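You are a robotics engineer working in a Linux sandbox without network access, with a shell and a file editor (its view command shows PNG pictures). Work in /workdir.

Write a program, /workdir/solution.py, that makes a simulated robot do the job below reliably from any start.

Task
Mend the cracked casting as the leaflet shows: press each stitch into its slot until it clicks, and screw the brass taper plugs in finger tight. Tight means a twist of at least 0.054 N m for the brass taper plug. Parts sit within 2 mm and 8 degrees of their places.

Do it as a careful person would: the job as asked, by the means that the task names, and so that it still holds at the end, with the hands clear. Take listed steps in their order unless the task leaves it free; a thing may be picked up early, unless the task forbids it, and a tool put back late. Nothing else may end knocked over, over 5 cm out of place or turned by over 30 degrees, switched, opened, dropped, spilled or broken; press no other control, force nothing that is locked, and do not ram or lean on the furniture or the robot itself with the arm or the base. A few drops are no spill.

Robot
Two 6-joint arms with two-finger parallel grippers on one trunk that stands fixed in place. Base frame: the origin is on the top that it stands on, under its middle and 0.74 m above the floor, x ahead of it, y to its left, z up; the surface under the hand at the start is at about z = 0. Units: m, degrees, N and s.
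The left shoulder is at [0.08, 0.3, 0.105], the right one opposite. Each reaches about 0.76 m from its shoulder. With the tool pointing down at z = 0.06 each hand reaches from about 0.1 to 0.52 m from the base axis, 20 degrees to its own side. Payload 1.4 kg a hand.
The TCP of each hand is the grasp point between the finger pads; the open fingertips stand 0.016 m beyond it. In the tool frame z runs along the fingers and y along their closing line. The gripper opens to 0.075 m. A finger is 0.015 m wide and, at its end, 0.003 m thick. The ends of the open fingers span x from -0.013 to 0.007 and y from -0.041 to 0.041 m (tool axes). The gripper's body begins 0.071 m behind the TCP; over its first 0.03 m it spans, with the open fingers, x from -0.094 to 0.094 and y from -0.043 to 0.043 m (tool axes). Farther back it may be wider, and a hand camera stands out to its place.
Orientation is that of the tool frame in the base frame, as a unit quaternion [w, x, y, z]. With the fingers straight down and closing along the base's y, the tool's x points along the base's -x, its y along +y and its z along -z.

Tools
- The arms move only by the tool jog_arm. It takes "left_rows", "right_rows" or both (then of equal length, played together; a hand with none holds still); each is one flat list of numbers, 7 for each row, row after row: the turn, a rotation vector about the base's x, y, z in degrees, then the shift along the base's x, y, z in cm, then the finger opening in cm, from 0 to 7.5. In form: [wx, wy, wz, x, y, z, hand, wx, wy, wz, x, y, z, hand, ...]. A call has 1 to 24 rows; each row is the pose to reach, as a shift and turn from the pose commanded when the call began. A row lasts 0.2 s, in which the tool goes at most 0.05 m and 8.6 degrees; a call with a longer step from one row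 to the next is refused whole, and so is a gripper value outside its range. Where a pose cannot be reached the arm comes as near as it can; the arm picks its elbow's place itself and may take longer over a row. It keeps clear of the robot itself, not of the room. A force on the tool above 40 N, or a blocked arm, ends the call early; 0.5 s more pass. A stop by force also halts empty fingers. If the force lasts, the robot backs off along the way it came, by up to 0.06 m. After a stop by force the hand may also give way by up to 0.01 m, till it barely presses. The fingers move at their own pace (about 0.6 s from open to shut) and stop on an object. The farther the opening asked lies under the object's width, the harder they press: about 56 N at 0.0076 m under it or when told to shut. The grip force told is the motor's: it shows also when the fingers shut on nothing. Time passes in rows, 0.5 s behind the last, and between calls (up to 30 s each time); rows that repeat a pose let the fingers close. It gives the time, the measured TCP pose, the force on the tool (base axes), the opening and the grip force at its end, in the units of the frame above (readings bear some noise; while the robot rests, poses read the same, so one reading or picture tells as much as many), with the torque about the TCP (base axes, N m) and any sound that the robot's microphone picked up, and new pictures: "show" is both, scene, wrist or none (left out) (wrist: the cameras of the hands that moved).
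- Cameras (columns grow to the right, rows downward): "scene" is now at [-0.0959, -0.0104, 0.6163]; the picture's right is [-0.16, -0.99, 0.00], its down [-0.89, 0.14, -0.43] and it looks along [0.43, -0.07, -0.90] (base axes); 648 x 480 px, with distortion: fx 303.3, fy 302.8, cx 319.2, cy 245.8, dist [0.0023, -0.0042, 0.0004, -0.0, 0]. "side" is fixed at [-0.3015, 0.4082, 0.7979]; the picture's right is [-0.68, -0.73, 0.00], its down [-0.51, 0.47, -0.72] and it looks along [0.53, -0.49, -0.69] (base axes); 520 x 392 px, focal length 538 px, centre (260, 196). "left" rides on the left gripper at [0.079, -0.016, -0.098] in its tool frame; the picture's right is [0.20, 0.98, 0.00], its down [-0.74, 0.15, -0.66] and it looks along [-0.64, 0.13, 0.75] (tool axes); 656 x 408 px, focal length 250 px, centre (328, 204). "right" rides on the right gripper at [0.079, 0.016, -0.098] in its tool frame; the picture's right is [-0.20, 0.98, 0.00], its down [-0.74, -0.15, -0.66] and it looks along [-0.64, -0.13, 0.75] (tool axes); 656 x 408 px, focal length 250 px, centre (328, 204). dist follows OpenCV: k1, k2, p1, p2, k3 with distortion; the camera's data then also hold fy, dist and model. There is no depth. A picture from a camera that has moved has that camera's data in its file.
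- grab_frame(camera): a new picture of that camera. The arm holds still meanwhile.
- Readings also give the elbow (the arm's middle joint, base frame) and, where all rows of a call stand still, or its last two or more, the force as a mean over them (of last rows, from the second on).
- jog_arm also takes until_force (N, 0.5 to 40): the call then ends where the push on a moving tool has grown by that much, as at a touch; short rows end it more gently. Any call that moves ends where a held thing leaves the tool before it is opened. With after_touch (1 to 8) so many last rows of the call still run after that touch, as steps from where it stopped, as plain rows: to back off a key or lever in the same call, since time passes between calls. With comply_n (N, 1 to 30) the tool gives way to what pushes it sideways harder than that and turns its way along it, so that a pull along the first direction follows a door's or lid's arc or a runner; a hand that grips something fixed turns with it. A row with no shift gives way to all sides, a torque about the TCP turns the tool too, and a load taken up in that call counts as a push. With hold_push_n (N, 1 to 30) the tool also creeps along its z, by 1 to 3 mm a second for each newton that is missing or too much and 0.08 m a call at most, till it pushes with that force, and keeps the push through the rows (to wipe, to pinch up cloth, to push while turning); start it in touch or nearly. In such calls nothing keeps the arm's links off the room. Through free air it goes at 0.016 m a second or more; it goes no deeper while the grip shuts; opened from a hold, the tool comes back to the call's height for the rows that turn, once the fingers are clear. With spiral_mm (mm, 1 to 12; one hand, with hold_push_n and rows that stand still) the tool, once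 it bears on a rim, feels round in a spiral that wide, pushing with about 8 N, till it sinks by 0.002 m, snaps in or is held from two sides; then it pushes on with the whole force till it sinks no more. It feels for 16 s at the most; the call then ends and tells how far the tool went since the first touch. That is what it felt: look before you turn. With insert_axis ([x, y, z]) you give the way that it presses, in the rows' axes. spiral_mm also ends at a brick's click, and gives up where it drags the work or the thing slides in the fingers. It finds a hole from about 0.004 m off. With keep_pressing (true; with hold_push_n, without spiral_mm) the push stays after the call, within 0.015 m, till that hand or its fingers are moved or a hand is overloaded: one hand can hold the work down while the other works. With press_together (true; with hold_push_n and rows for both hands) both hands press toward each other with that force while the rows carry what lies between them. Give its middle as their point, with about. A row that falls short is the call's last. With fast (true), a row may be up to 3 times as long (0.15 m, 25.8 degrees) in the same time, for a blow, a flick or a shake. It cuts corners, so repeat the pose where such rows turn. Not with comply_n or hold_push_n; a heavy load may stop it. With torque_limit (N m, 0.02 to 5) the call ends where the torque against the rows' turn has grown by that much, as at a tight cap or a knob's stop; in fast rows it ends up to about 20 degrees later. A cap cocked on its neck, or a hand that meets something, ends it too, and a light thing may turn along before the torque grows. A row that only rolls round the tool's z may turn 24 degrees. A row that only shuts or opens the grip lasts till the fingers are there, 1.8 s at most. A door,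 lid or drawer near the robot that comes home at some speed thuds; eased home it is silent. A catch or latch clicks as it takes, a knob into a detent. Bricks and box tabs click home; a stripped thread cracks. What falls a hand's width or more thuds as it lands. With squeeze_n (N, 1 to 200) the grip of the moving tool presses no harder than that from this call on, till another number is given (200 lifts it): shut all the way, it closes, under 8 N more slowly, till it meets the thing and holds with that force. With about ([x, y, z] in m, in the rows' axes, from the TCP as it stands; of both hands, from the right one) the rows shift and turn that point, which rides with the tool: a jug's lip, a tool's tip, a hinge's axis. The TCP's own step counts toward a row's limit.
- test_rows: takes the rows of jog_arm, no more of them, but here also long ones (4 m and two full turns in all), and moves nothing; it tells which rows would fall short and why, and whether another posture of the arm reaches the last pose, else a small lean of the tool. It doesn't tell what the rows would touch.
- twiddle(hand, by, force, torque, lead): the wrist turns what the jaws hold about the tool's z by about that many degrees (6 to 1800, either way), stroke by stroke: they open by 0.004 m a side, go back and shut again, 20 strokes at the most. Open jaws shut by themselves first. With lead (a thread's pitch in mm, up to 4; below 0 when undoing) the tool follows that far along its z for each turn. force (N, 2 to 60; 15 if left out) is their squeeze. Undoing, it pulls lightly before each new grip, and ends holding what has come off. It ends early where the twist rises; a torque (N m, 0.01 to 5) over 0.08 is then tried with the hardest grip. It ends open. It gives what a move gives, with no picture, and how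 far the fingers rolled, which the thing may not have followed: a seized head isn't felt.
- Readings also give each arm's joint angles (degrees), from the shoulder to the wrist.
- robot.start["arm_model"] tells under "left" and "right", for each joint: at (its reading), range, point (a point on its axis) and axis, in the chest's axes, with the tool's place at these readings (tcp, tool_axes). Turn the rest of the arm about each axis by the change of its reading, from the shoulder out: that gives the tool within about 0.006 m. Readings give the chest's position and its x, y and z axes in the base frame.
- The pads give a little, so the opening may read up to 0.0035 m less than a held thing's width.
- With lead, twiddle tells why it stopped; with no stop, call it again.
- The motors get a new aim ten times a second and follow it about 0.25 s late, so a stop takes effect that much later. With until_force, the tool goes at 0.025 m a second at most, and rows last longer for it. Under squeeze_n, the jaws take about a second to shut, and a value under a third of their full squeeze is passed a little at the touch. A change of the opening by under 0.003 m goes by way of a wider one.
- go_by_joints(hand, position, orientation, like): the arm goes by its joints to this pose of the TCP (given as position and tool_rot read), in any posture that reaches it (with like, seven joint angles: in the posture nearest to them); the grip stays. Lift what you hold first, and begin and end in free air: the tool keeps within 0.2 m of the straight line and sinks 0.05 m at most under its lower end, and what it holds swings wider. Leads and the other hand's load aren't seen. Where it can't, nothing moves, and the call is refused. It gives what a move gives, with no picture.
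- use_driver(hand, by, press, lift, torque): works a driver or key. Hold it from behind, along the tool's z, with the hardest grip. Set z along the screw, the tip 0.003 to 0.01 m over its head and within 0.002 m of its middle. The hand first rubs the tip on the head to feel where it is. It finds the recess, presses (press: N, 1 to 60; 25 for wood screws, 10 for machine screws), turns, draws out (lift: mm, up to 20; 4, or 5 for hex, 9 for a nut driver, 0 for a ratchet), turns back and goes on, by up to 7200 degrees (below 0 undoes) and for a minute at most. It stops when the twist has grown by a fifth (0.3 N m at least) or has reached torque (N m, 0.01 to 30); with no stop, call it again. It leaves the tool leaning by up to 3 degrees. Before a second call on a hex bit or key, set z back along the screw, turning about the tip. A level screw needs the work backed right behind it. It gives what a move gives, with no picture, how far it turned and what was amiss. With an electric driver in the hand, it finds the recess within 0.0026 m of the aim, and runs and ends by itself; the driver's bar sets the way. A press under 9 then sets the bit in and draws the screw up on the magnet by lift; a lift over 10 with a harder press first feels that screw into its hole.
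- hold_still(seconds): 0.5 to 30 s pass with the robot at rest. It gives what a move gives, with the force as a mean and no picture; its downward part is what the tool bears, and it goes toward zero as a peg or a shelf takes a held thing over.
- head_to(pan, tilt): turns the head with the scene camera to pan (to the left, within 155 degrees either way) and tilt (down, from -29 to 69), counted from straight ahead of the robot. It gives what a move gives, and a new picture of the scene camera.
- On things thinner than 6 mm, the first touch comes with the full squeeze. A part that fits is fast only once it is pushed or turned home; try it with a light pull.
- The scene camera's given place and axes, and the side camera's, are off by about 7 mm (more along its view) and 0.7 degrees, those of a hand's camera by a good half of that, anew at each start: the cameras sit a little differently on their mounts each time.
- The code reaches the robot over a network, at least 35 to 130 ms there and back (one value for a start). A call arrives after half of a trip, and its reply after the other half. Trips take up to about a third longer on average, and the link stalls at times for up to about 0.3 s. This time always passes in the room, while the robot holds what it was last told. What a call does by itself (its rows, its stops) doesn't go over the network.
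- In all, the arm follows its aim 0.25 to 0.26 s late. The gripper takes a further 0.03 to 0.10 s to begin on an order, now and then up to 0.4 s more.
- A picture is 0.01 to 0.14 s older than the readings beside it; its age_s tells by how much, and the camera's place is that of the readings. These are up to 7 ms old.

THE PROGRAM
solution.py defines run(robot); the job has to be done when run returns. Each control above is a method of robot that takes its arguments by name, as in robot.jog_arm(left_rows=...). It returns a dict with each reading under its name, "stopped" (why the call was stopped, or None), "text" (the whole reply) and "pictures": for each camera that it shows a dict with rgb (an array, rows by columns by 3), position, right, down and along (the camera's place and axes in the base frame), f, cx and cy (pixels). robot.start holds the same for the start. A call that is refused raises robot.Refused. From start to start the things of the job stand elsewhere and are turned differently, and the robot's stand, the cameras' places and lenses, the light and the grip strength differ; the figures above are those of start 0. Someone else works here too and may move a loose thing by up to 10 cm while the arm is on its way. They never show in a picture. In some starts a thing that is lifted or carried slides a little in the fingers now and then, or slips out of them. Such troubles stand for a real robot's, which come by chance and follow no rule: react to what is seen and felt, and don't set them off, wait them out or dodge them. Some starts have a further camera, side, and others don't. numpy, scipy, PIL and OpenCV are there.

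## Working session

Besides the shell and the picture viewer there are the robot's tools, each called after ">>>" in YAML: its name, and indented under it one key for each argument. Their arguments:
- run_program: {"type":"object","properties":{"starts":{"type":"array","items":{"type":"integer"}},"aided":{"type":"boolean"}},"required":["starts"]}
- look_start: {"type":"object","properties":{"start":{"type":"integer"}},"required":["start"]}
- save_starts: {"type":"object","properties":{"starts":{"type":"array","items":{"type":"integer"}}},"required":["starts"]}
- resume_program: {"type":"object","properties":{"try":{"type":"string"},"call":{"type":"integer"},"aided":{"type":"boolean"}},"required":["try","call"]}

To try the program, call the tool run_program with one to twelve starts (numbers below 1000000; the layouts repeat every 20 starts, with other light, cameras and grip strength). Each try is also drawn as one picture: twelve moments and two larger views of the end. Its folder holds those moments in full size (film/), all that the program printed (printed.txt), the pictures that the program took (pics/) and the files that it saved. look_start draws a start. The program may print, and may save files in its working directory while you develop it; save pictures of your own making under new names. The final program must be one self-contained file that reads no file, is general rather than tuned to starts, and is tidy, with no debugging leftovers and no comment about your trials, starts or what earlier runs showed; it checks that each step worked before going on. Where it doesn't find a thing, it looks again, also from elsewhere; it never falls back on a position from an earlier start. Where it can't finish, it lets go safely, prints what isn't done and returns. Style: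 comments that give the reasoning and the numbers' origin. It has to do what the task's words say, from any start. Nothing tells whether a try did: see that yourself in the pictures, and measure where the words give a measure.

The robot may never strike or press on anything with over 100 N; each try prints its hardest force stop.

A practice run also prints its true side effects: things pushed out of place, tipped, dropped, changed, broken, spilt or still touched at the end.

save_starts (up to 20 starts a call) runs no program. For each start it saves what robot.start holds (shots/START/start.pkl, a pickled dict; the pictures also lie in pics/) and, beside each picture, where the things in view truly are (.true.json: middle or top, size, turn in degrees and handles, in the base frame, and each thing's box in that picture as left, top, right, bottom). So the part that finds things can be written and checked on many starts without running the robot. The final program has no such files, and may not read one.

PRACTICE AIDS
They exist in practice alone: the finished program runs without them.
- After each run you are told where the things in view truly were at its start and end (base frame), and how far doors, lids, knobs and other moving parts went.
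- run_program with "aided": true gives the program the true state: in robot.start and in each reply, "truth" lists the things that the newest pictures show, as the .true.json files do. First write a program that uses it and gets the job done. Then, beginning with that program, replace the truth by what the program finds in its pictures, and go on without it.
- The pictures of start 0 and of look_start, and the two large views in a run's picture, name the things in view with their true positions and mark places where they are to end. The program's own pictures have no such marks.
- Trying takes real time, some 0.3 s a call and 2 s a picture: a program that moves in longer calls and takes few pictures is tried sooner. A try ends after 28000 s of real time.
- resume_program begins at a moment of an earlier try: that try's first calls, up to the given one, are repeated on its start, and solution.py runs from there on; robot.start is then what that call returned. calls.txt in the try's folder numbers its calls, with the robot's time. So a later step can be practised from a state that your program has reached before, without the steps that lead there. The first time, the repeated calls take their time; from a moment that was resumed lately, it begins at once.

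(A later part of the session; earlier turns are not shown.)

```bash
cd /workdir && cat src/i_find.py src/j_plan.py
```

```text
# ---------------------------------------------------------------- finding the parts

# The heights at which a part's lowest point may rest over a block (in a drilled hole, in a groove,
# on top) and over the casting (in a hole or slot, on top).
RESTS_ON_BLOCK, RESTS_ON_CASTING = np.array([11, 16, 21]) * MM, np.array([13, 18, 24]) * MM
FOUND = 0.45  # the least score of a part; things that merely look alike stay below 0.4


def upright(frame):
    return frame[2, 2] > cos(25 * DEG)


def support(bench, point):
    """The top of the casting or block under a point, or of the table."""
    under = [box for box in bench.low() if distances(np.r_[point[:2], 10 * MM][None], [box])[0] < 0]
    return max((2 * box.half[2] for box in under), default=0.0)


def shapes_of(bench, kind, frame):
    """An upright stitch is known by its discs; any other also by its bare steel."""
    if kind == "plug":
        sunk = support(bench, frame[:3, 3]) - frame[2, 3] if upright(frame) else 0.0
        return [part_shape(kind, sunk=sunk)]
    return [part_shape(kind)] + [steel_shape(kind)] * (not upright(frame))


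def stances(kind, colour, along, toward):
    """The ways in which a part may lie to make a patch of this colour that is longest `along`."""
    turns = along + np.array([-14, 0, 14]) * DEG
    if kind == "plug":
        return [rot_z(0), rot_z(30 * DEG)] + [rot_z(turn + flip) @ rot_x(np.pi / 2)
                                              for turn in turns for flip in (-np.pi / 2, np.pi / 2)]
    if colour == "steel":
        return [rot_z(turn) @ rot_x(roll) for turn in turns for roll in (-np.pi / 2, np.pi / 2, np.pi)]
    return ([rot_z(along) @ rot_x(roll) for roll in (0, -np.pi / 2, np.pi / 2)]
            + [rot_z(toward + turn * DEG) @ rot_y(np.pi / 2) for turn in (-50, -25, 0, 25, 50)])


def guesses(bench, view, colour, kinds):
    """For each patch of a colour in a view, the few poses of parts that explain it best."""
    kinds = [kind for kind in kinds if COLOUR[kind] == colour or colour == "steel" and kind != "plug"]
    if not kinds:
        return
    for pixels in blobs(view, colour, {"steel": 0, "brass": 2, "yellow": 5}.get(colour, 9), 150 if colour == "steel" else 25):
        flat, centre = view.on_plane(pixels, 10 * MM), pixels.mean(0)
        middle = flat.mean(0)
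        spreads, axes = np.linalg.eigh(np.cov(flat[:, :2].T))
        if (norm(middle - view.camera[:3, 3]) > 0.45 or not 0.03 < middle[0] < 0.62 or middle[1] < -0.76
                or spreads[1] > (35 * MM) ** 2 or spreads[0] > (11 * MM) ** 2):
            continue
        top = max(support(bench, view.on_plane(centre, z * MM)) for z in (25, 35, 45))
        rests = [0.0, *(() if top == 0 else RESTS_ON_CASTING if top > BLOCK_HEIGHT else RESTS_ON_BLOCK)]
        found = []
        for kind, rest in product(kinds, rests):
            shape = steel_shape(kind) if colour == "steel" else part_shape(kind)
            for rotation in stances(kind, colour, heading(axes[:, 1]), heading(view.camera[:3, 3] - middle)):
                frame = pose(rotation=rotation)
                frame = raised(frame, rest - corners(part_box(kind, frame))[:, 2].min())
                seen = carry(frame, np.concatenate(shape.bodies)).mean(0)
                frame = shifted(frame, view.on_plane(centre, seen[2]) - seen)
                under = support(bench, part_box(kind, frame).frame[:3, 3])
                if (rest > 0) == (under > 0) and (rest > under - 3 * MM or upright(frame)):
                    found.append((*slide(view, shape, frame, 4), kind, shape))
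        found.sort(key=lambda guess: -guess[0])
        for score, frame, kind, shape in found[:4]:
            if score > max(0.35, found[0][0] - 0.15):
                yield Part(kind, fit_pose([(view, shape)], frame, lying_sigma(frame, 4, 0.3, 12, 0.3), (3, 2)).frame)


def lying_sigma(frame, shift, height, turn, tilt):
    """How well a resting part's pose is known: it may slide and turn about the vertical, but hardly more."""
    return spread((shift, shift, height), tilt + turn * frame[2, :3] ** 2)


def ribbed(view, kind, frame):
    """From 0 to 1: how plainly the side that faces the camera is striped once for each lobe."""
    along = (np.arange(8 * LOBES[kind]) / 8 + (1 / 8 - LOBES[kind]) / 2) * PITCH
    side = np.sign((view.camera[:3, 3] - frame[:3, 3]) @ frame[:3, 1]) * 4 * MM
    points = grid(along, [side], np.array([5, 8.5, 12]) * MM).reshape(-1, 3, 3)
    level = sample(view.value, view.project(carry(frame, points))).mean(1)
    wave = abs(((level - level.mean()) * np.exp(2j * np.pi * along / PITCH)).mean()) * np.sqrt(2)
    return ramp(wave / (level.std() + 0.02), 0.35, 0.3)


def sights_of(bench, part, views, span):
    """Each view that should show a part, with the shape it shows and how well it does."""
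    middle, sights = part.middle(), []
    for view, shape in product(views, shapes_of(bench, part.kind, part.frame)):
        way = view.camera[:3, 3] - middle
        if norm(way) > 0.45 or view.depth(middle) < 0.05 or not shape.faces(view, part.frame):
            continue
        points = carry(part.frame, np.concatenate(shape.bodies)[::5])
        lines = points + np.linspace(0.03, 0.3, 10)[:, None, None] * way
        unblocked = (distances(lines.reshape(-1, 3), bench.low()) > 0).reshape(10, -1).all(0)
        if (view.shows(view.project(points)) & unblocked).mean() > 0.7:
            score, frame = slide(view, shape, part.frame, span)
            if shape.colour == "steel":
                score *= ribbed(view, part.kind, frame)
            sights.append((score, view, shape))
    return sights


def agreement(sights):
    """The mean score without the worst quarter, for the shape that fits worse; few views are doubted."""
    means = []
    for colour in {shape.colour for _, _, shape in sights}:
        scores = np.sort([score for score, _, shape in sights if shape.colour == colour])
        means.append(scores[len(scores) // 4:].mean())
    views = len({id(view) for _, view, _ in sights})
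    return min(means, default=0.0) * views / (views + 0.25)


def overlap(part, other):
    return min(distances(a.middle()[None], [b.box()])[0] for a, b in ((part, other), (other, part))) < 4 * MM


def find_parts(bench, views):
    """The parts, besides the known ones, on which the views agree; each hides its pixels from those after it."""
    parts = []

    def lacking(kind):
        return KIT[kind] > sum(part.kind == kind for part in parts + bench.parts)

    def ruled_out(part):
        return (any(overlap(part, other) for other in parts + bench.parts)
                or sum(overlap(part, other) for other in bench.missed) > 1)

    views = [view.behind([corners(box) for box in BASE_PLATES + [part.box() for part in bench.parts]]) for view in views]
    for least, colours in ((0.65, [*COLOUR.values()]), (FOUND, [*COLOUR.values(), "steel"])):
        kinds = [kind for kind in KIT if lacking(kind)]
        found = [part for view, colour in product(views, colours) for part in guesses(bench, view, colour, kinds)]
        for part in found:
            part.score = agreement(sights_of(bench, part, views, 3))
        for part in sorted(found, key=lambda part: -part.score):
            if part.score < least or not lacking(part.kind) or ruled_out(part):
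                continue
            alikes = [Part(part.kind, frame, part.score) for frame in look_alikes(part.kind, part.frame)]
            part, sights = max(((alike, sights_of(bench, alike, views, 3)) for alike in alikes),
                               key=lambda pair: agreement(pair[1]))
            if agreement(sights) > least:
                good = [(view, shape) for score, view, shape in sights if score > 0.5 * part.score]
                part.frame = fit_pose(good, part.frame, resting_sigma(bench, part, 5, 0.15), (4, 3, 2)).frame
                parts.append(part)
                views = [view.behind([corners(part.box())]) for view in views]
    return parts


def resting_sigma(bench, part, shift, height):
    """A plug that stands in a hole may lean; all else lies flat."""
    in_hole = part.kind == "plug" and support(bench, part.frame[:3, 3]) > part.frame[2, 3] + 1 * MM
    return lying_sigma(part.frame, shift, height, 12, 8 if in_hole else 0.6)


# ---------------------------------------------------------------- choosing grasps and moves

PAD = np.array([-0.5 * MM, 0, FINGERTIP - 5 * MM])  # the spot of the pads that is laid on a part
TIP_CORNERS = grid([FINGER[0, 1], FINGER_FRONT], [0], [FINGERTIP])
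ENTERED = 5.5 * MM  # a stitch is let go this deep in its slot, while the fingertips still clear the casting
PITCHES = np.array([0, 15, -15, 30, -30, -35, 40, 48, -45]) * DEG

# The tool's pose and the closing axis are in the part's frame; `low` grasps reach down to the table.
Grasp = namedtuple("Grasp", "tool closing width pitch low cost")
Move = namedtuple("Move", "part hand grasp ease target way")

# The hand's yaws at both ends of a clockwise stroke, and the one at which its camera looks across
# the crack, so that it sees a plug against bare casting.
Stroke = namedtuple("Stroke", "first last facing")

# How far each finger stays off the part and off everything else, how deep its wedge may brush what
# stands beside the part, and how far the elbow stays from straight, where its friction makes the
# hand jerky: first with room to spare, then barely, and at last for a part that lies in a cranny.
Ease = namedtuple("Ease", "slack margin brush bend")
ROOMY, TIGHT = Ease(8 * MM, 5 * MM, 0, 15 * DEG), Ease(4.5 * MM, 1.5 * MM, 0, 7 * DEG)
SNUG, WEDGED = Ease(3 * MM, 1 * MM, 2 * MM, 7 * DEG), Ease(2 * MM, 0, 4 * MM, 4 * DEG)
SHUT, DRAG = Ease(0, 1 * MM, 2 * MM, 7 * DEG), 14 * MM


def up_axis(frame):
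    """Which of a part's own axes points most nearly up."""
    axis = np.argmax(np.abs(frame[2, :3]))
    return np.eye(3)[axis] * np.sign(frame[2, axis])


def holds(kind, frame):
    """Where a part can be pinched: closing axis, width, spot, least height of the fingertips, cost."""
    if kind == "plug" and upright(frame):
        return [(rot_z(turn * DEG)[:, 1], HEAD_FLATS, Z_AXIS * 31 * MM, 20 * MM, 0) for turn in (0, 60, 120)]
    if kind == "plug":
        return [(np.cross(up_axis(frame), Z_AXIS), 14 * MM, Z_AXIS * 27 * MM, 1.5 * MM, 0)]
    # Over a neck the pads bear on two lobes, so that the stitch lines up with them.
    lobes = lobe_centres(kind, 13.5 * MM)
    floor = 8.3 * MM if upright(frame) else 1.5 * MM
    return ([(Y_AXIS, 2 * STITCH_RADIUS, neck, floor, abs(neck[0]) / (10 * MM)) for neck in (lobes[1:] + lobes[:-1]) / 2]
            + [(X_AXIS, np.ptp(lobes[:, 0]) + 2 * STITCH_RADIUS, Z_AXIS * 12 * MM, 1.5 * MM, 3 + LOBES[kind] ** 2 / 8),
               (Z_AXIS, STITCH_HEIGHT, Z_AXIS * STITCH_HEIGHT / 2, 1.5 * MM, 2)])


def grasps(kind, frame):
    """All grasps of a resting part with the fingers closing level, the plainest first."""
    up, found = up_axis(frame), []
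    bottom = (corners(part_box(kind, np.eye(4))) @ up).min() + (kind == "plug" and not upright(frame)) * 0.5 * MM
    for (axis, width, spot, floor, cost), sign, pitch in product(holds(kind, frame), (1, -1), PITCHES):
        if abs(axis @ up) < 0.5:
            rotation = np.array([np.cross(up, sign * axis), sign * axis, -up]).T @ rot_y(-pitch)
            tool = pose(spot - rotation @ PAD, rotation)
            height = (carry(tool, TIP_CORNERS) @ up).min() - bottom
            tool = shifted(tool, up * max(0, floor - height))
            found.append(Grasp(tool, axis, width, pitch, max(height, floor) < 3 * MM, cost + abs(pitch) / (10 * DEG)))
    return sorted(found, key=lambda grasp: grasp.cost)


def lowest_tip(rotation):
    """From the TCP to the middle of what the shut fingers of a tool so turned touch first."""
    tips = TIP_CORNERS @ rotation.T
    return tips[tips[:, 2] < tips[:, 2].min() + 1 * MM].mean(0)


def place_frame(bench, index, foot):
    """The frame of a part in its place, with its foot at this height."""
    return bench.casting @ pose(PLACES[index][1] + Z_AXIS * (foot - CASTING_TOP))


def beside(bench, kind, frame):
    """A pose on the bare top of the casting: between a slot and the next hole, or next to a hole."""
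    return shifted(frame, bench.casting[:3, :3] @ (X_AXIS * 14 * MM if kind == "plug" else -Y_AXIS * 10.5 * MM))


def nearest_first(hands, point):
    return sorted(hands, key=lambda hand: norm(point - arm_base(hand.side)))


def plug_grasp(hole, yaw):
    """The tool's pose when it holds the head of a plug that stands at `hole`."""
    rotation = pointing_down(yaw)
    return pose(hole[:3, 3] + Z_AXIS * 31 * MM - rotation @ PAD, rotation)


class Planner:
    """Finds the next move that brings a part towards its place: there at once, or to a better spot first."""

    def __init__(self, bench, hands, part, index):
        self.bench, self.part, self.kind, self.index = bench, part, part.kind, index
        self.hands = nearest_first(hands, part.middle())
        self.boxes, self.known = bench.boxes(without=part), {}
        self.spots = self.free_spots(part)

    def remember(self, key, compute):
            self.known[key] = compute()

    def free_spots(self, part):
        """Bare spots of the table, roomy ones and those on the way to the casting first."""
        spots = self.bench.bare + Z_AXIS * 5 * MM
        room = distances(spots, self.boxes)
        way = norm(spots - self.bench.casting[:3, 3], axis=1) + norm(spots - part.middle(), axis=1)
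        order = np.argsort(0.12 * way - np.minimum(room, 60 * MM))
        return self.bench.bare[[k for k in order if room[k] > 25 * MM]]

    def fits(self, hand, tool, opening, margin, brush=0.0, bend=ROOMY.bend):
        """Whether the hand can come straight down to a pose without touching anything."""
        path = [hand.model.readings_for(raised(tool, z)) for z in (0, HOVER / 2, HOVER)]
        return (all(room_to_limits(joints, 3 * DEG) > 0 and joints[2] > LOWEST[2] + bend for joints in path)
                and all(self.bench.room(hand, joints, opening, self.boxes, brush) > margin for joints in path)
                and hand.may_stand(tool))

    def can_pick(self, hand, frame, grasp, ease):
        tool = frame @ grasp.tool
        tried = any(name == hand.name and (np.abs(offset(tool, failed)) < spread(6, 10)).all()
                    for name, failed in self.bench.failed)
        return not tried and self.fits(hand, tool, opening_for(grasp, ease), ease.margin, ease.brush, ease.bend)

    def stroke(self, hand):
        """The longest free stroke about the plug's hole, or None."""
        holes = [place_frame(self.bench, self.index, foot) for foot in (SEATED_FOOT, CASTING_TOP)]
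        out = heading(holes[0][:3, 3] - arm_base(hand.side))
        free = {turn: all(self.fits(hand, plug_grasp(hole, out + turn * DEG), 22 * MM, 4 * MM) for hole in holes)
                for turn in range(-105, 106, 15)}
        for length, middle in product((180, 120, 60), (0, 15, -15, 30, -30, 45, -45, 60, -60, 75, -75)):
            if all(free.get(turn) for turn in range(middle - length // 2, middle + length // 2 + 1, 15)):
                first, last = out + (middle + length / 2) * DEG, out + (middle - length / 2) * DEG
                across = heading(self.bench.casting[:3, 0]) + heading(hand.mount[:3, 3])
                return Stroke(first, last, np.clip(across, last, first))
        return None

    def target(self, hand, grasp):
        """Where a part so held stands on its place in the casting, if the hand can bring it there."""
        frame = place_frame(self.bench, self.index, CASTING_TOP)
        if self.kind == "plug":
            stroke = self.remember(hand.name, lambda: self.stroke(hand))
            if stroke and grasp.cost == 0:
                return pose(frame[:3, 3], pointing_down(stroke.facing) @ grasp.tool[:3, :3].T)
        elif grasp.closing[1] and grasp.pitch > -20 * DEG:  # leaning back farther, the fingers hide a short stitch
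            options = [frame @ pose(rotation=rot_z(turn)) for turn in (0, np.pi)]
            options = [frame for frame in options if self.fits(hand, raised(frame, -ENTERED) @ grasp.tool, 19 * MM, 2 * MM)
                       and self.fits(hand, beside(self.bench, self.kind, frame) @ grasp.tool, 12 * MM, 2 * MM)]
            return max(options, key=lambda frame: room_to_limits(hand.readings_for(frame @ grasp.tool)), default=None)
        return None

    def direct(self, frame, ease):
        """Only the arm that is nearer to the place is steady enough there."""
        hand = nearest_first(self.hands, place_frame(self.bench, self.index, 0)[:3, 3])[0]
        if frame[2, 2] > cos(6 * DEG):
            for grasp in grasps(self.kind, frame):
                target = self.remember(grasp.tool.tobytes(), lambda: self.target(hand, grasp))
                if target is not None and self.can_pick(hand, frame, grasp, ease):
                    return Move(self.part, hand, grasp, ease, target, "insert")
        return None

    def settings(self, up, grasp, to_upright):
        """The turns about the closing axis after which a held part can be set down, with the lean it then has.

        A stitch rights itself from a lean of up to 30 degrees, a plug from hardly any.
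        """
        side = np.cross(up, grasp.closing)
        for new_up, lean in product((up, side, -side), (0,) if self.kind == "plug" else (0, 10, -10)):
            if new_up[2] > 0.9 or not to_upright and new_up[2] > -0.9 and (new_up is up or self.kind == "short"):
                rest = np.array([np.cross(grasp.closing, new_up), grasp.closing, new_up])
                leaning = on_table(self.kind, rot_y(lean * DEG) @ rest)
                fingers, body = (carry(leaning @ grasp.tool, points)[:, 2].min() for points in hand_points(0))
                if fingers > 1.2 * MM and body > 4 * MM:
                    yield on_table(self.kind, rest), leaning

    def set_down(self, hand, grasp, settings, good):
        """The first spot and yaw at which the hand can set the part down so that it rests in a good pose."""
        reach = norm(self.spots[:, :2] - arm_base(hand.side)[:2], axis=1)
        spots, opening = self.spots[(reach > 0.17) & (reach < 0.4)], opening_for(grasp, ROOMY)
        for (rest, leaning), spot, yaw in product(settings, spread_out(spots, 12), range(0, 360, 30)):
            frame = pose(spot, rot_z(yaw * DEG))
            room = distances(corners(part_box(self.kind, frame @ rest)), self.boxes).min()
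            if room > 15 * MM and self.fits(hand, frame @ leaning @ grasp.tool, opening, 6 * MM) and good(frame @ rest):
                return frame @ leaning
        return None

    def relay(self, frame, ease, depth):
        """A move to the table after which `depth` more are enough; with 0, any that leaves the part upright."""
        def good(rest):
            key = depth, (rest.round(4) + 0.0).tobytes()
            return depth == 0 or self.remember(
                key, lambda: self.direct(rest, ROOMY) if depth == 1 else self.relay(rest, ROOMY, 1))

        tried = 0
        for grasp, hand in product(grasps(self.kind, frame), self.hands):
            settings = list(self.settings(up_axis(frame), grasp, depth == 1))
            if settings and tried < 12 and self.can_pick(hand, frame, grasp, ease):
                target, tried = self.set_down(hand, grasp, settings, good), tried + 1
                if target is not None:
                    return Move(self.part, hand, grasp, ease, target, "set down")
        return None

    def drag(self):
        """A part that lies too close to something to be grasped is drawn clear with the shut fingertips."""
        frame, box = self.part.frame, self.part.box()
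        shifts = [rot_z(turn * DEG)[:, 0] * DRAG for turn in range(0, 360, 15)]
        shift = max(shifts, key=lambda shift: distances(corners(box) + shift, self.boxes).min())
        top = np.r_[carry(frame, Z_AXIS * 24 * MM)[:2] if self.kind == "plug" else box.frame[:2, 3], corners(box)[:, 2].max()]
        for pitch, hand, turn in product(PITCHES, self.hands, (90, -90, 0, 180)):
            rotation = pointing_down(heading(shift) + turn * DEG, pitch)
            grasp = Grasp(inv(frame) @ pose(top - lowest_tip(rotation), rotation), None, 0, pitch, False, 0)
            if all(self.can_pick(hand, shifted(frame, shift * share), grasp, SHUT) for share in (0, 1)):
                return Move(self.part, hand, grasp, SHUT, shifted(frame, shift), "drag")
        return None


def next_move(bench, hands, index):
    """The easiest move towards filling a place, with any part of its kind."""
    planners = [Planner(bench, hands, part, index) for part in bench.loose(PLACES[index][0])]
    ways = [*product(range(3), (ROOMY, TIGHT)), *((depth, ease) for ease in (SNUG, WEDGED) for depth in range(3))]
    for (depth, ease), planner in product(ways, planners):
        move = planner.relay(planner.part.frame, ease, depth) if depth else planner.direct(planner.part.frame, ease)
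        if move:
            return move
    return None


def move_aside(bench, hands, parts):
    """A move that takes one of these parts to a free spot of the table."""
    moves = (Planner(bench, hands, part, None).relay(part.frame, ease, 0)
             for ease, part in product((ROOMY, TIGHT, SNUG, WEDGED), parts))
    return next(filter(None, moves), None)


def drag_free(bench, hands, parts):
    return next(filter(None, (Planner(bench, hands, part, None).drag() for part in parts)), None)


def opening_for(grasp, ease):
    return min(grasp.width + 2 * ease.slack, WIDE_OPEN)


def on_table(kind, rotation):
    """A part so turned, with its middle over the origin and its lowest corner on the table."""
    box = corners(part_box(kind, pose(rotation=rotation)))
    return pose(-np.r_[box.mean(0)[:2], box[:, 2].min()], rotation)


def at_rest(kind, frame):
    """The pose in which a part comes to rest on the table when it is let go with a slight lean."""
    level = rot(np.cross(frame[:3, :3] @ up_axis(frame), Z_AXIS)) @ frame[:3, :3]
    return shifted(on_table(kind, level), part_box(kind, frame).frame[:3, 3] * [1, 1, 0])


def spread_out(spots, count):
    """The first few spots that are at least 40 mm apart."""
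    kept = []
    for spot in spots:
        if len(kept) < count and all(norm(spot - other) > 40 * MM for other in kept):
            kept.append(spot)
    return kept
```

```bash
cd /workdir && cat src/k_cell.py
```

```text
# ---------------------------------------------------------------- getting about and looking around

CRUISE = 62 * MM  # above a plug that stands on a block or on the casting

# A held part's pose in the tool frame; it is `sure` once the part has been seen standing on the casting.
Held = namedtuple("Held", "part move frame sure")


class Cell:
    """Both arms and what they know of the bench. One arm works while the other is parked."""

    def __init__(self, robot):
        self.robot, self.bench = robot, Bench()
        self.hands, self.working = [Hand(robot, "right"), Hand(robot, "left")], None

    def load(self, hand, joints):
        """Points on what the hand carries."""
        if hand.held is None:
            return np.zeros((0, 3))
        return corners(part_box(hand.held.part.kind, hand.model.tool(joints) @ hand.held.frame))

    def lowest(self, hand, joints):
        points = carry(hand.model.tool(joints), np.concatenate(hand_points(hand.gap)))
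        return np.r_[points, self.load(hand, joints)][:, 2].min()

    def lifted(self, hand, joints, height):
        """Leaning the upper arm back lifts the hand, and never leaves the arm's reach."""
        while self.lowest(hand, joints) < height and joints[1] > -70 * DEG:
            joints = joints - np.eye(6)[1] * 1.5 * DEG
        return joints

    def route(self, hand, goal):
        """Up, across and down, at the least height that clears all; if need be by way of a roomy posture."""
        start = solve_joints(hand.aim, hand.side)
        tall = self.bench.tall + [part.box() for part in self.bench.loose() if part.middle()[2] > 22 * MM
                                  and not (hand.held and hand.held.part is part)]

        def room(joints):
            return self.bench.room(hand, joints, hand.gap, tall)

        margin = min(12 * MM, room(start) - 2 * MM, room(goal) - 2 * MM)
        roomy = np.r_[(start[0] + goal[0]) / 2, PARKED[1:]]
        for middle, height in product(([], [roomy]), CRUISE + np.array([0, 20, 45, 75, 110]) * MM):
            corners_ = [self.lifted(hand, joints, height) for joints in [start, *middle, goal]]
            across = [step for a, b in zip(corners_, corners_[1:]) for step in in_steps(a, b, 3 * DEG)]
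            path = in_steps(start, corners_[0], 3 * DEG) + across + in_steps(corners_[-1], goal, 3 * DEG)
            if (all(self.lowest(hand, joints) > CRUISE - 4 * MM for joints in across)
                    and all(room(joints) > margin for joints in path) and hand.may_pass(path)):
                return corners_ + [goal]
        raise Trouble("no free way")

    def park(self):
        if self.working:
            self.working.anchor()
            self.working.follow(self.route(self.working, PARKED))
            self.working = None

    def travel(self, hand, tool):
        if self.working is not hand:
            self.park()
            self.working = hand
        hand.anchor()
        hand.follow(self.route(hand, hand.readings_for(tool)))

    def find_big_things(self):
        """Get the arms out of the way, and find the casting and the tall things with the head's camera."""
        for hand in self.hands:
            hand.anchor()
            hand.follow([hand.joints - np.eye(6)[1] * 10 * DEG, PARKED])
        casting = leaflet = None
        for pan, tilt in ((-15, 58), (0, 52), (-30, 52), (15, 62)):
            view = self.head_view(pan, tilt)
            casting = find_casting(view)
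            leaflet = casting is not None and find_leaflet(view, casting)
            if leaflet:
                break
        if not leaflet:
            raise Trouble("the casting and its leaflet were not found")
        self.bench = Bench(casting, leaflet + find_tester(self.head_view(20, 58)))

    def head_view(self, pan, tilt):
        picture = self.robot.head_to(pan=pan, tilt=tilt)["pictures"]["scene"]
        return View(picture, camera_pose(picture))

    def sight_casting(self, hand, view):
        """Correct the arm's model, and with it the view's camera, by where the casting appears."""
        bench, tool = self.bench, hand.where()
        placed = bench.placed()
        bodies = [corners(part.box()) for part in bench.parts if part.kind == "plug"
                  and not (hand.held and hand.held.part is part)]
        clear = hand.past_finger(view, hand.side).behind(bodies + [self.load(hand, hand.joints)])
        shift, turn = hand.model.uncertainty()
        if not placed and (shift > 4 * MM or turn > 1.2 * DEG):
            fit = search_mouths(clear, bench.casting, 60, range(-20, 21, 10), spread(30, 5))
        else:
            empty = [place for k, place in enumerate(PLACES) if k not in [part.place for part in placed]]
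            shapes = [mouths(empty)] if empty else []
            shapes += [part_shape(part.kind, PLACES[part.place][1] - Z_AXIS * SLOT_DEPTH)
                       for part in placed if part.kind != "plug"]
            fit = fit_pose([(clear, shape) for shape in shapes], bench.casting, spread(10, 3), (8, 5, 3, 2, 2))
        seen = fit.matched > max(40, 0.5 * fit.in_sight)
        if seen:
            hand.model.learn(inv(tool) @ fit.frame, bench.casting, fit.weight)
            view.camera = hand.where() @ hand.mount
        note("casting", hand.name, fit.matched, fit.in_sight, offset(hand.where(), tool) / spread(1, 1))  # DEV
        return seen

    def vantage(self, hand, tool):
        """Whether a pose is good for looking from: well within reach, and far from everything."""
        if not hand.reaches(tool, 6 * DEG):
            return False
        joints = hand.readings_for(tool)
        room = self.bench.room(hand, joints, hand.gap, self.bench.tall)
        return room > 15 * MM + hand.model.uncertainty()[0] and hand.may_stand(tool)

    def facing_casting(self, hand, turn, pitch, roll, aside):
        """A pose with the wrist so turned that shows most of the casting; a hand leans towards a far one."""
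        centre, base = self.bench.casting[:3, 3] * [1, 1, 0], arm_base(hand.side) * [1, 1, 0]
        out, rims = heading(centre - base), carry(self.bench.casting, mouths(PLACES).points)
        across = rot_z(out)[:, 1]
        for lean, share in product(np.arange(0, 46, 15) * DEG, np.arange(0, 0.7, 0.05)):
            tool = pose(centre + (base - centre) * share + across * aside + Z_AXIS * 0.105,
                        rot(-across * lean) @ pointing_down(out + turn * DEG, pitch * DEG, roll * DEG))
            if shown_by(hand, tool, rims, 0.36).mean() > 0.6 and self.vantage(hand, tool):
                return tool
        return None

    def calibrate(self, hand):
        """Learn an arm's errors by looking at the casting with the wrist turned in many ways."""
        sightings, camera_known = 0, False
        for way in ((0, 0, 0, 0), (40, -10, 8, 0.06), (90, 10, 0, 0.07), (-45, 0, -8, -0.05),
                    (-100, 15, 0, -0.04), (-20, 15, 6, 0.05), (20, -15, -6, -0.05)):
            tool = self.facing_casting(hand, *way)
            if tool is not None:
                self.travel(hand, tool)
                camera_known = camera_known or hand.find_own_camera()
                hand.grip(10 * MM)
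                sightings += camera_known and self.sight_casting(hand, hand.look())
        return sightings >= 2

    def lookouts(self, spots):
        """Poses to look from, and for each which spots it shows from which of six directions."""
        options = []
        for hand, azimuth, radius, turn in product(self.hands, range(-75, 91, 15), (0.22, 0.3, 0.38), range(-105, 106, 35)):
            out = -hand.side * azimuth * DEG
            place = arm_base(hand.side) + rot_z(out)[:, 0] * radius
            tool = pose([*place[:2], 0.1], pointing_down(out + turn * DEG, -10 * DEG))
            if 0.15 < place[0] and place[1] < 0.3 and hand.reaches(tool, 6 * DEG):
                direction = np.round(heading((carry(tool, hand.mount[:3, 3]) - spots).T) / (60 * DEG)) % 6
                options.append((hand, tool, shown_by(hand, tool, spots, 0.34)[:, None] & (direction[:, None] == np.arange(6))))
        return options

    def look_around(self, near=None):
        """Yield views of the bench, each time the one that shows most of what has been seen least."""
        spots = grid(np.arange(0.06, 0.56, 0.03), np.arange(-0.75, 0.42, 0.03), [0])
        likely = (np.abs(spots[:, 0] - 0.29) < 0.2) & (np.abs(spots[:, 1] + 0.18) < 0.5)
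        wanted = np.ones((len(spots), 6)) * (0.05 + likely)[:, None]
        if near is not None:
            wanted *= (1 + 200 * np.exp(-(norm(spots - near, axis=1) / 0.12) ** 2))[:, None]
        options = self.lookouts(spots)

        def worth(option):
            hand, tool, shown = option
            way = np.abs(hand.readings_for(tool) - hand.joints).max() if hand is self.working else 600 * DEG
            return (wanted * shown).sum() / (1 + way / (400 * DEG))

        while options:
            hand, tool, shown = options.pop(int(np.argmax([worth(option) for option in options])))
            if self.vantage(hand, tool):
                self.travel(hand, tool)
                view = hand.look()
                self.sight_casting(hand, view)
                wanted[shown.any(1)] *= 0.45
                wanted[shown] *= 0.2
                yield hand.past_finger(view, hand.side).behind([corners(box) for box in self.bench.tall])


def shown_by(hand, tool, points, farthest):
    """Which points are well within a hand's picture (656 x 408 px, focal length 250 px) and not hidden.

    The nearly shut fingers hide a wedge behind their front face, and their rail all that is wider.
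    """
    local, points, eye = carry(inv(tool @ hand.mount), points), carry(inv(tool), points), hand.mount[:3, 3]
    front = eye + (points - eye) * (eye[0] - FINGER_FRONT) / np.maximum(eye[0] - points[:, :1], 1e-6)
    back = FINGERTIP - front[:, 2]
    hidden = (back > -3 * MM) & (np.abs(front[:, 1]) < np.where(back > 75 * MM, 68 * MM, 12 * MM + 0.3 * back))
    return (np.abs(local[:, :2]) < local[:, 2:] * [1.15, 0.72]).all(1) & (norm(local, axis=1) < farthest) & ~hidden
```

```bash
cd /workdir && cat src/l_job.py
```

```text
# ---------------------------------------------------------------- the job

TWIST = 0.15  # N m: well above the 0.054 asked for, and below the 0.28 at which the pads roll over the hex
FINGER_TIGHT = 25  # N of squeeze
PULL = 18  # N: a part that does not come out of the casting with this is stuck


class Job(Cell):

    # ---- finding parts

    def survey(self, near=None):
        """Look around until the whole kit is accounted for; the first time, map the bench as well."""
        bench, views = self.bench, []
        known = bench.parts
        for view in self.look_around(near):
            views.append(view)
            if len(views) >= (12 if near is None else 4) and len(views) % 4 == 0:
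                if near is None:
                    bench.blocks, bench.bare = find_blocks(views), find_bare_spots(views)
                bench.parts = [part for part in known if part.place is not None or not gone(bench, part, views)]
                bench.parts += find_parts(bench, views)
                note("survey", len(views), [(p.kind, round(p.score, 2)) for p in bench.loose()])  # DEV
                if len(bench.parts) == len(PLACES) or len(views) >= 32:
                    return

    def look_at(self, hand, part):
        """A view that is blind to whatever could be taken for this part: brass and yellow look alike."""
        view = hand.look()
        self.sight_casting(hand, view)
        kinds = ("plug", "short") if part.kind == "plug" else (part.kind,)
        return view.behind([corners(other.box()) for other in self.bench.parts
                            if other is not part and other.kind in kinds])

    def refind(self, hand, part):
        """From just above a part, find exactly where it lies; False if not where or how it was thought to."""
        bench, view, frames = self.bench, self.look_at(hand, part), look_alikes(part.kind, part.frame)
        if part.kind == "plug" and not upright(part.frame):
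            box = part.box().frame
            frames = [part.frame, pose(box[:3, 3], rot_z(np.pi) @ box[:3, :3]) @ pose(-Z_AXIS * PLUG_LENGTH / 2)]
        shapes, found = shapes_of(bench, part.kind, part.frame), []
        for frame in frames:
            start = max((slide(view, shape, frame, 12) for shape in shapes), key=lambda found: found[0])[1]
            fit = fit_pose([(view, shape) for shape in shapes], frame, resting_sigma(bench, part, 8, 1.5), start=start)
            score = max(slide(view, shape, fit.frame, 1)[0] for shape in shapes)
            found.append((score + 0.02 * (frame is frames[0]), fit.frame))
        score, frame = max(found, key=lambda found: found[0])
        note("refind", part.kind, ["%.2f" % f[0] for f in found], offset(frame, part.frame) / spread(1, 1), true_of(frame, part))  # DEV
        if score < FOUND:
            bench.missed.append(copy.copy(part))
            raise Trouble(f"the {part.kind} part is not where it was")
        same = (np.abs(offset(frame, part.frame)) < spread(7, (12, 12, 45))).all()
        part.frame = frame
        # A block beside the part is taken from the same picture, so that the gap between them is right.
        bench.blocks = [fit_block([view], block, 2) if distances(corners(part.box()), [block]).min() < 20 * MM else block
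                        for block in bench.blocks]
        return same

    def watch(self, hand, standing=False):
        """Look at the casting and at the held part, and return the part's pose.

        One picture tells well whether the part has slid in the fingers, but leaves its distance
        vague by a millimetre or two. That is made good while it is `standing` on the casting.
        """
        held, view = hand.held, self.look_at(hand, hand.held.part)
        if hand.gap < 4 * MM:
            raise Trouble("the part has slipped out")
        kind, tool, seen = held.part.kind, hand.where(), find_in_fingers(hand, view)
        frame, shape = tool @ held.frame, part_shape(kind)
        if seen is not None:
            seen = turned_like(kind, tool @ seen, frame)
            ends = [view.project(carry(either, ends_of(kind))) for either in (seen, frame)]
            note("   moved px", norm(ends[0] - ends[1], axis=1), offset(seen, frame) / spread(1, 1))  # DEV
            if norm(ends[0] - ends[1], axis=1).max() > 2:  # px, or about 1 mm
                held, frame = held._replace(sure=False), seen
        if standing:
            ray = part_box(kind, frame).frame[:3, 3] - view.camera[:3, 3]
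            held, frame = held._replace(sure=True), shifted(frame, ray * (CASTING_TOP - frame[2, 3]) / ray[2])
            sigma = spread((3, 3, 0.1), 0.5 + 0.5 * held.move.grasp.closing ** 2 + Z_AXIS * free_yaw(kind))
            fit = fit_pose([(view, shape)], frame, sigma, (3, 2, 2), slide(view, shape, frame, 8)[1])
            frame = turned_like(kind, fit.frame, frame) if fit.matched > 0.4 * fit.in_sight else frame
            note("   standing", fit.matched, fit.in_sight, offset(frame, tool @ held.frame) / spread(1, 1))  # DEV
        hand.held = held._replace(frame=inv(tool) @ frame)
        note("watch", pv(DOWN4 @ hand.held.frame), held.sure, true_of(frame, held.part))  # DEV
        return frame

    # ---- taking and setting down

    def approach(self, move):
        """Go to just above a part and look at it; the tool's pose on it, or None if the move no longer fits."""
        part, hand, grasp, ease = move.part, move.hand, move.grasp, move.ease
        self.travel(hand, raised(part.frame @ grasp.tool, HOVER))
        hand.grip(opening_for(grasp, ease) or 26 * MM)
        barely = ease._replace(margin=min(ease.margin, 2 * MM) - 1 * MM, bend=0)
        if not (self.refind(hand, part) and Planner(self.bench, self.hands, part, None).can_pick(hand, part.frame, grasp, barely)):
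            return None
        tool = part.frame @ grasp.tool
        self.bench.failed.append((hand.name, tool))  # until it has worked
        if move.way == "drag":
            hand.grip(0)
        hand.settle(raised(tool, HOVER - 8 * MM))
        return tool

    def pick(self, move):
        """Grasp a part and lift it; False if it has to be planned for anew."""
        part, hand, grasp, tool = move.part, move.hand, move.grasp, self.approach(move)
        if tool is None:
            return False
        if hand.touch(raised(tool, -6 * MM * grasp.low)):
            if not grasp.low or hand.goal[2, 3] > tool[2, 3] + 4 * MM:
                return self.withdraw(move, "the fingers met something on the way down")
            tool = raised(hand.goal, 1.2 * MM)
            part.frame = tool @ inv(grasp.tool)
        hand.settle(tool)
        hand.grip(0, squeeze_n=200)
        note("gripped", hand.gap / MM, true_of(part.frame, part))  # DEV
        if not grasp.width - 4.5 * MM < hand.gap < grasp.width + 3 * MM:
            return self.withdraw(move, "the fingers did not close on the part")
        # The fingers centre the part and turn it square to them, but leave it where it is along their width.
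        frame = inv(grasp.tool)
        frame[[0, 2], 3] = (inv(hand.where()) @ part.frame)[[0, 2], 3]
        hand.held = Held(part, move, frame, False)
        lifted = shifted(hand.goal, part.frame[:3, :3] @ up_axis(part.frame) * HOVER)
        if support(self.bench, part.middle()) <= BLOCK_HEIGHT:
            hand.line(lifted, 6 * MM)
        elif hand.push(lifted, PULL):
            return self.withdraw(move, "the part is stuck in the casting")
        self.bench.failed.pop()
        return True

    def withdraw(self, move, why):
        print(f"At a {move.part.kind} part, {why}; trying another way.")
        note("WITHDRAW", why, offset(move.hand.where(), move.part.frame @ move.grasp.tool) / spread(1, 1))  # DEV
        self.release(move.hand, opening_for(move.grasp, move.ease))
        move.hand.rise(HOVER)
        return False

    def drag(self, move):
        """Set the shut fingertips on a part and draw it along the table; where it went is seen later."""
        part, hand, tool = move.part, move.hand, self.approach(move)
        if tool is not None:
            if hand.touch(raised(tool, -5 * MM)):
                shift = move.target[:3, 3] - part.frame[:3, 3]
                hand.line(shifted(hand.goal, shift * [1, 1, 0]), 2 * MM)
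                part.frame = shifted(part.frame, shift * [0.7, 0.7, 0])
            hand.rise(HOVER)

    def put_down(self, hand, target):
        held = hand.held
        self.travel(hand, raised(target @ inv(held.frame), HOVER))
        self.watch(hand)
        tool = target @ inv(hand.held.frame)
        hand.settle(raised(tool, 14 * MM))
        if not hand.touch(raised(tool, -12 * MM)) or hand.goal[2, 3] > tool[2, 3] + 10 * MM:
            raise Trouble("the table was not where it should be")
        held.part.frame = at_rest(held.part.kind, hand.where() @ hand.held.frame)
        note("put down", offset(hand.where(), tool) / spread(1, 1), true_of(held.part.frame, held.part))  # DEV
        self.release(hand, opening_for(held.move.grasp, ROOMY))
        hand.rise(HOVER)

    def release(self, hand, opening):
        hand.held = None
        hand.grip(opening)

    # ---- putting a part into its place

    def land(self, hand, frame, depth):
        """Lower the held part from 9 mm above a pose until it touches, or until it is so deep below it."""
        tool = frame @ inv(hand.held.frame)
        hand.settle(raised(tool, 9 * MM))
        return hand.touch(raised(tool, -depth))

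    def insert(self, hand, target):
        """Enter the held part, after a trial landing beside its place.

        A slot or hole takes it only within about 1 mm. The arm is off by more than that, but by
        much the same each time: so each landing is aimed to make up for the misses before it.
        """
        kind, level = hand.held.part.kind, np.array([1, 1, 0, 0, 0, hand.held.part.kind != "plug"])
        trial = beside(self.bench, kind, target)
        self.travel(hand, raised(trial @ inv(hand.held.frame), HOVER))
        self.watch(hand)
        for count in range(14):
            if not hand.held.sure:  # at first, and whenever the part has slid in the fingers
                if not self.land(hand, trial, 12 * MM):
                    raise Trouble("the casting was not where it should be")
                lead = offset(trial, self.watch(hand, standing=True)) * level
                hand.rise(6 * MM)
            # After three misses the pictures may be off too, so spiral outwards, to 2 mm at the last.
            wanted = shifted(target, rot_z(2.4 * count)[:, 0] * 0.6 * MM * np.sqrt(max(count - 2, 0)))
            tips = carry(target @ inv(hand.held.frame), TIP_CORNERS)[:, 2].min() - CASTING_TOP
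            self.land(hand, nudged(wanted, lead), min(ENTERED + 1 * MM, tips - 1 * MM))
            frame = self.watch(hand)
            depth = max(CASTING_TOP - frame[2, 3], 0)
            note("LANDED", count, "lead", lead / spread(1, 1), "at", offset(frame, target) / spread(1, 1), "tips", tips / MM)  # DEV
            entered = depth > (THREAD_BEGINS / 2 if kind == "plug" else 2.5 * MM)
            if entered and norm((frame - target)[:2, 3]) < 2.5 * MM:
                return
            lead += 0.7 * offset(wanted, frame) * level
            hand.rise(depth + 6 * MM)
        raise Trouble("the part does not go in")

    def press(self, hand, index, heard):
        """Let go of a stitch that has entered, and press on its middle until it clicks."""
        part, rotation = hand.held.part, hand.goal[:3, :3]
        self.release(hand, 19 * MM)
        part.frame, part.place = place_frame(self.bench, index, CASTING_TOP - SLOT_DEPTH), index
        tool = pose(carry(part.frame, Z_AXIS * STITCH_HEIGHT) - lowest_tip(rotation), rotation)
        hand.rise(18 * MM)
        hand.grip(0)
        self.sight_casting(hand, hand.look())
        for force in (14, 24, 34):
            hand.settle(raised(tool, 6 * MM))
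            hand.push(raised(tool, -15 * MM), force)
            note("pressed", force, offset(hand.where(), tool) / spread(1, 1))  # DEV
            if any("snap" in sound or "click" in sound for sound in hand.sounds[heard:]):
                hand.rise(HOVER)
                return
        raise Trouble("the stitch did not click")

    def twist(self, hand, hole, start, end):
        """Turn the hand about the hole from one yaw to another, following the thread; returns the yaw reached.

        Until the thread has caught, the hand also aims 1.5 mm lower, which presses with about 4 N.
        """
        push = 1.5 * MM * (end < start and hole[2, 3] > CASTING_TOP - THREAD_BEGINS - THREAD_PITCH)
        tools = [raised(hole @ pose(rotation=rot_z(turn)) @ inv(hole) @ hand.goal, THREAD_PITCH * turn / (2 * np.pi) - push)
                 for turn in np.linspace(0, end - start, int(abs(end - start) / (6.5 * DEG)) + 2)]
        hand.goal = tools[-1]
        if hand.jog([hand.aim_at(tool) for tool in tools[1:]], per_call=24, torque_limit=TWIST):
            return end
        if "torque" not in str(hand.reply["stopped"]):
            raise Trouble("the hand was held up")
        half = len(tools) // 2
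        return start + (end - start) * half / (len(tools) - 1) + difference(hand.goal, tools[half])[1][2]

    def swing(self, hand, plug, start, end):
        """Turn the open hand about a plug's head from one yaw to another."""
        tools = [plug_grasp(plug.frame, yaw) for yaw in np.linspace(start, end, int(abs(end - start) / (20 * DEG)) + 2)]
        hand.goal = tools[-1]
        if not hand.jog([hand.aim_at(tool) for tool in tools], fast=True):
            raise Trouble("the hand was held up")

    def plug_foot(self, hand, plug):
        """The height of the foot of a plug that stands in its hole between the open fingers, if it is seen."""
        view, hole = self.look_at(hand, plug), raised(plug.frame, -plug.frame[2, 3])
        frames = [hole @ pose(Z_AXIS * z * MM, rot_z(yaw * DEG)) for z in range(12, 25) for yaw in (0, 20, 40)]
        scores = [slide(view, shapes_of(self.bench, "plug", frame)[0], frame, 0)[0] for frame in frames]
        frame = frames[np.argmax(scores)]
        fit = fit_pose([(view, shapes_of(self.bench, "plug", frame)[0])], frame, spread((0.3, 0.3, 2), (0.3, 0.3, 15)))
        note("foot", "%.2f" % max(scores), frame[2, 3] / MM, fit.frame[2, 3] / MM, fit.matched, fit.in_sight, true_of(fit.frame, plug))  # DEV
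        return fit.frame[2, 3] if max(scores) > FOUND else None

    def screw(self, hand, index):
        """Screw a plug that has entered home; it is tight when the twist has twice stopped a stroke at full depth."""
        plug, foot, binds = hand.held.part, CASTING_TOP - THREAD_BEGINS, 0
        first, last, facing = Planner(self.bench, self.hands, plug, index).stroke(hand)
        yaw = self.twist(hand, place_frame(self.bench, index, foot), facing, first)
        for stroke in range(round(11 * 2 * np.pi / (first - last))):
            at = self.twist(hand, place_frame(self.bench, index, foot), yaw, last)
            note("stroke", stroke, (yaw - at) / DEG, foot / MM, hand.reply[hand.name + "_moment"])  # DEV
            stopped, yaw, foot = at != last, at, foot - THREAD_PITCH * (yaw - at) / (2 * np.pi)
            self.release(hand, 22 * MM)
            hand.anchor()
            plug.frame, plug.place = place_frame(self.bench, index, foot), index
            if stopped or stroke % 4 == 0:
                self.swing(hand, plug, yaw, facing)
                foot, at = self.plug_foot(hand, plug) or foot, facing
            foot = max(foot, SEATED_FOOT - 1 * MM)
            plug.frame, down = place_frame(self.bench, index, foot), foot < SEATED_FOOT + 2 * MM
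            binds += stopped and down
            if binds == 2:
                hand.rise(HOVER)
                return
            # Going back by whole sixths of a turn keeps the pads on the flats of the hex. Against
            # a tight plug they have twisted past the flats, by about 8 degrees.
            yaw += 8 * DEG * (stopped or binds > 0)
            yaw += 60 * DEG * np.floor((first - yaw + 1 * DEG) / (60 * DEG))
            self.swing(hand, plug, at, yaw)
            hand.settle(hand.goal)
            hand.grip(0, squeeze_n=FINGER_TIGHT)
            if hand.gap < 8 * MM:
                raise Trouble("the plug does not stand in its hole")
        raise Trouble("the plug does not come tight")

    # ---- the whole

    def choose(self, index):
        """What lies on the casting goes first, then a part for this place, else what frees such a part."""
        bench, wanted = self.bench, self.bench.loose(PLACES[index][0])
        in_the_way = [part for part in bench.loose() if support(bench, part.middle()) > BLOCK_HEIGHT]
        neighbours = [part for part in bench.loose() if any(
            other is not part and distances(corners(part.box()), [other.box()]).min() < 35 * MM for other in wanted)]
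        return (move_aside(bench, self.hands, in_the_way) or next_move(bench, self.hands, index)
                or move_aside(bench, self.hands, neighbours + wanted) or drag_free(bench, self.hands, wanted))

    def fill(self, index):
        kind = PLACES[index][0]
        for _ in range(20):
            move = self.choose(index)
            if move is None:
                if not self.bench.loose(kind) or not self.bench.failed:
                    raise Trouble(f"no {kind} part was found that a hand can take")
                self.bench.failed.clear()
                continue
            note("MOVE", index, move.part.kind, move.hand.name, move.way, move.ease.slack / MM, vec(move.part.frame @ move.grasp.tool), vec(move.target @ move.grasp.tool))  # DEV
            try:
                if move.way == "drag":
                    self.drag(move)
                elif move.way == "set down" and self.pick(move):
                    self.put_down(move.hand, move.target)
                elif move.way == "insert" and self.pick(move):
                    heard = len(move.hand.sounds)
                    self.insert(move.hand, move.target)
                    return self.screw(move.hand, index) if kind == "plug" else self.press(move.hand, index, heard)
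            except Trouble as trouble:
                print(f"Place {index + 1}: {trouble}; trying again.")
                note("TROUBLE", trouble)  # DEV
                self.let_go()
                self.bench.parts.remove(move.part)
                self.survey(near=move.hand.where()[:3, 3] * [1, 1, 0])
        raise Trouble("twenty moves were not enough")

    def let_go(self):
        """Get the working hand free and empty: what it holds goes back to where it came from."""
        hand = self.working
        if hand is None:
            return
        hand.goal = hand.where()
        height = next((height for height in (HOVER, HOVER / 2) if hand.reaches(raised(hand.goal, height), 0)), 0)
        if hand.held is None or hand.gap < 4 * MM or hand.push(raised(hand.goal, height), PULL):
            self.release(hand, min(max(hand.gap + 8 * MM, 19 * MM), WIDE_OPEN))
            hand.rise(height)
        else:
            self.put_down(hand, hand.held.part.frame)


def free_yaw(kind):
    """By how many degrees a part may be turned about its own z between the pads."""
    return 12 if kind == "plug" else 1


def turned_like(kind, frame, other):
    """A round hole takes a plug any way round, so it keeps the turn about its axis that it was given."""
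    return frame @ pose(rotation=rot_z(heading(other[:3, 0] @ frame[:3, :3]))) if kind == "plug" else frame


def ends_of(kind):
    return grid([0], [0], [0, PLUG_LENGTH]) if kind == "plug" else lobe_centres(kind, STITCH_HEIGHT)[[0, -1]]


def find_in_fingers(hand, view):
    """The held part's pose in the tool frame, or None if the camera can't make it out.

    Between flat pads it can only slide, and turn about the closing line.
    """
    kind, closing, flip = hand.held.part.kind, hand.held.move.grasp.closing, pose(rotation=DOWN)
    view, shape, last = copy.copy(view), part_shape(kind), flip @ hand.held.frame
    view.camera = flip @ hand.mount
    if not shape.faces(view, last):
        return None
    pad, sigma = flip @ pose(PAD), spread((6, 1, 6), 1 + 8 * closing ** 2 + Z_AXIS * free_yaw(kind))
    for turns, span in (([0], 8), (range(-30, 31, 6), 24)):
        frames = [pad @ pose(rotation=rot_y(turn * DEG)) @ inv(pad) @ frame
                  for frame in look_alikes(kind, last) for turn in turns]
        tries = [(*slide(view, shape, frame, span), frame) for frame in frames]
        _, start, frame = max(tries, key=lambda found: found[0] - 0.2 * norm(offset(found[1], last) / spread(60, 200)))
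        fit = fit_pose([(view, shape)], frame, sigma, (4, 3, 2, 2), start)
        note("   in fingers", "%.2f" % _, fit.matched, fit.in_sight)  # DEV
        if fit.matched > max(0.55 * fit.in_sight, 9):
            return flip @ fit.frame
    return None


def gone(bench, part, views):
    """Whether views that should show a part do not."""
    sights = sights_of(bench, part, views, 8)
    return len(sights) >= 2 and max(score for score, _, _ in sights) < FOUND


def run(robot):
    job, done = Job(robot), 0
    try:
        job.find_big_things()
        job.hands = [hand for hand in job.hands if job.calibrate(hand)]
        if not job.hands:
            raise Trouble("neither hand's camera found the casting")
        job.survey()
        while done < len(PLACES):
            job.fill(done)
            done += 1
    except (Trouble, robot.Refused) as trouble:
        print(f"Stopped: {trouble}.")
    try:
        if done < len(PLACES):
            job.let_go()
        job.park()
    except (Trouble, robot.Refused) as trouble:
        print(f"The hand could not be taken clear: {trouble}.")
    left = [f"{kind} (place {k + 1})" for k, (kind, _) in enumerate(PLACES) if k >= done]
    print("Not done: " + ", ".join(left) if left else "All five stitches clicked home, and all five plugs are tight.")
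```

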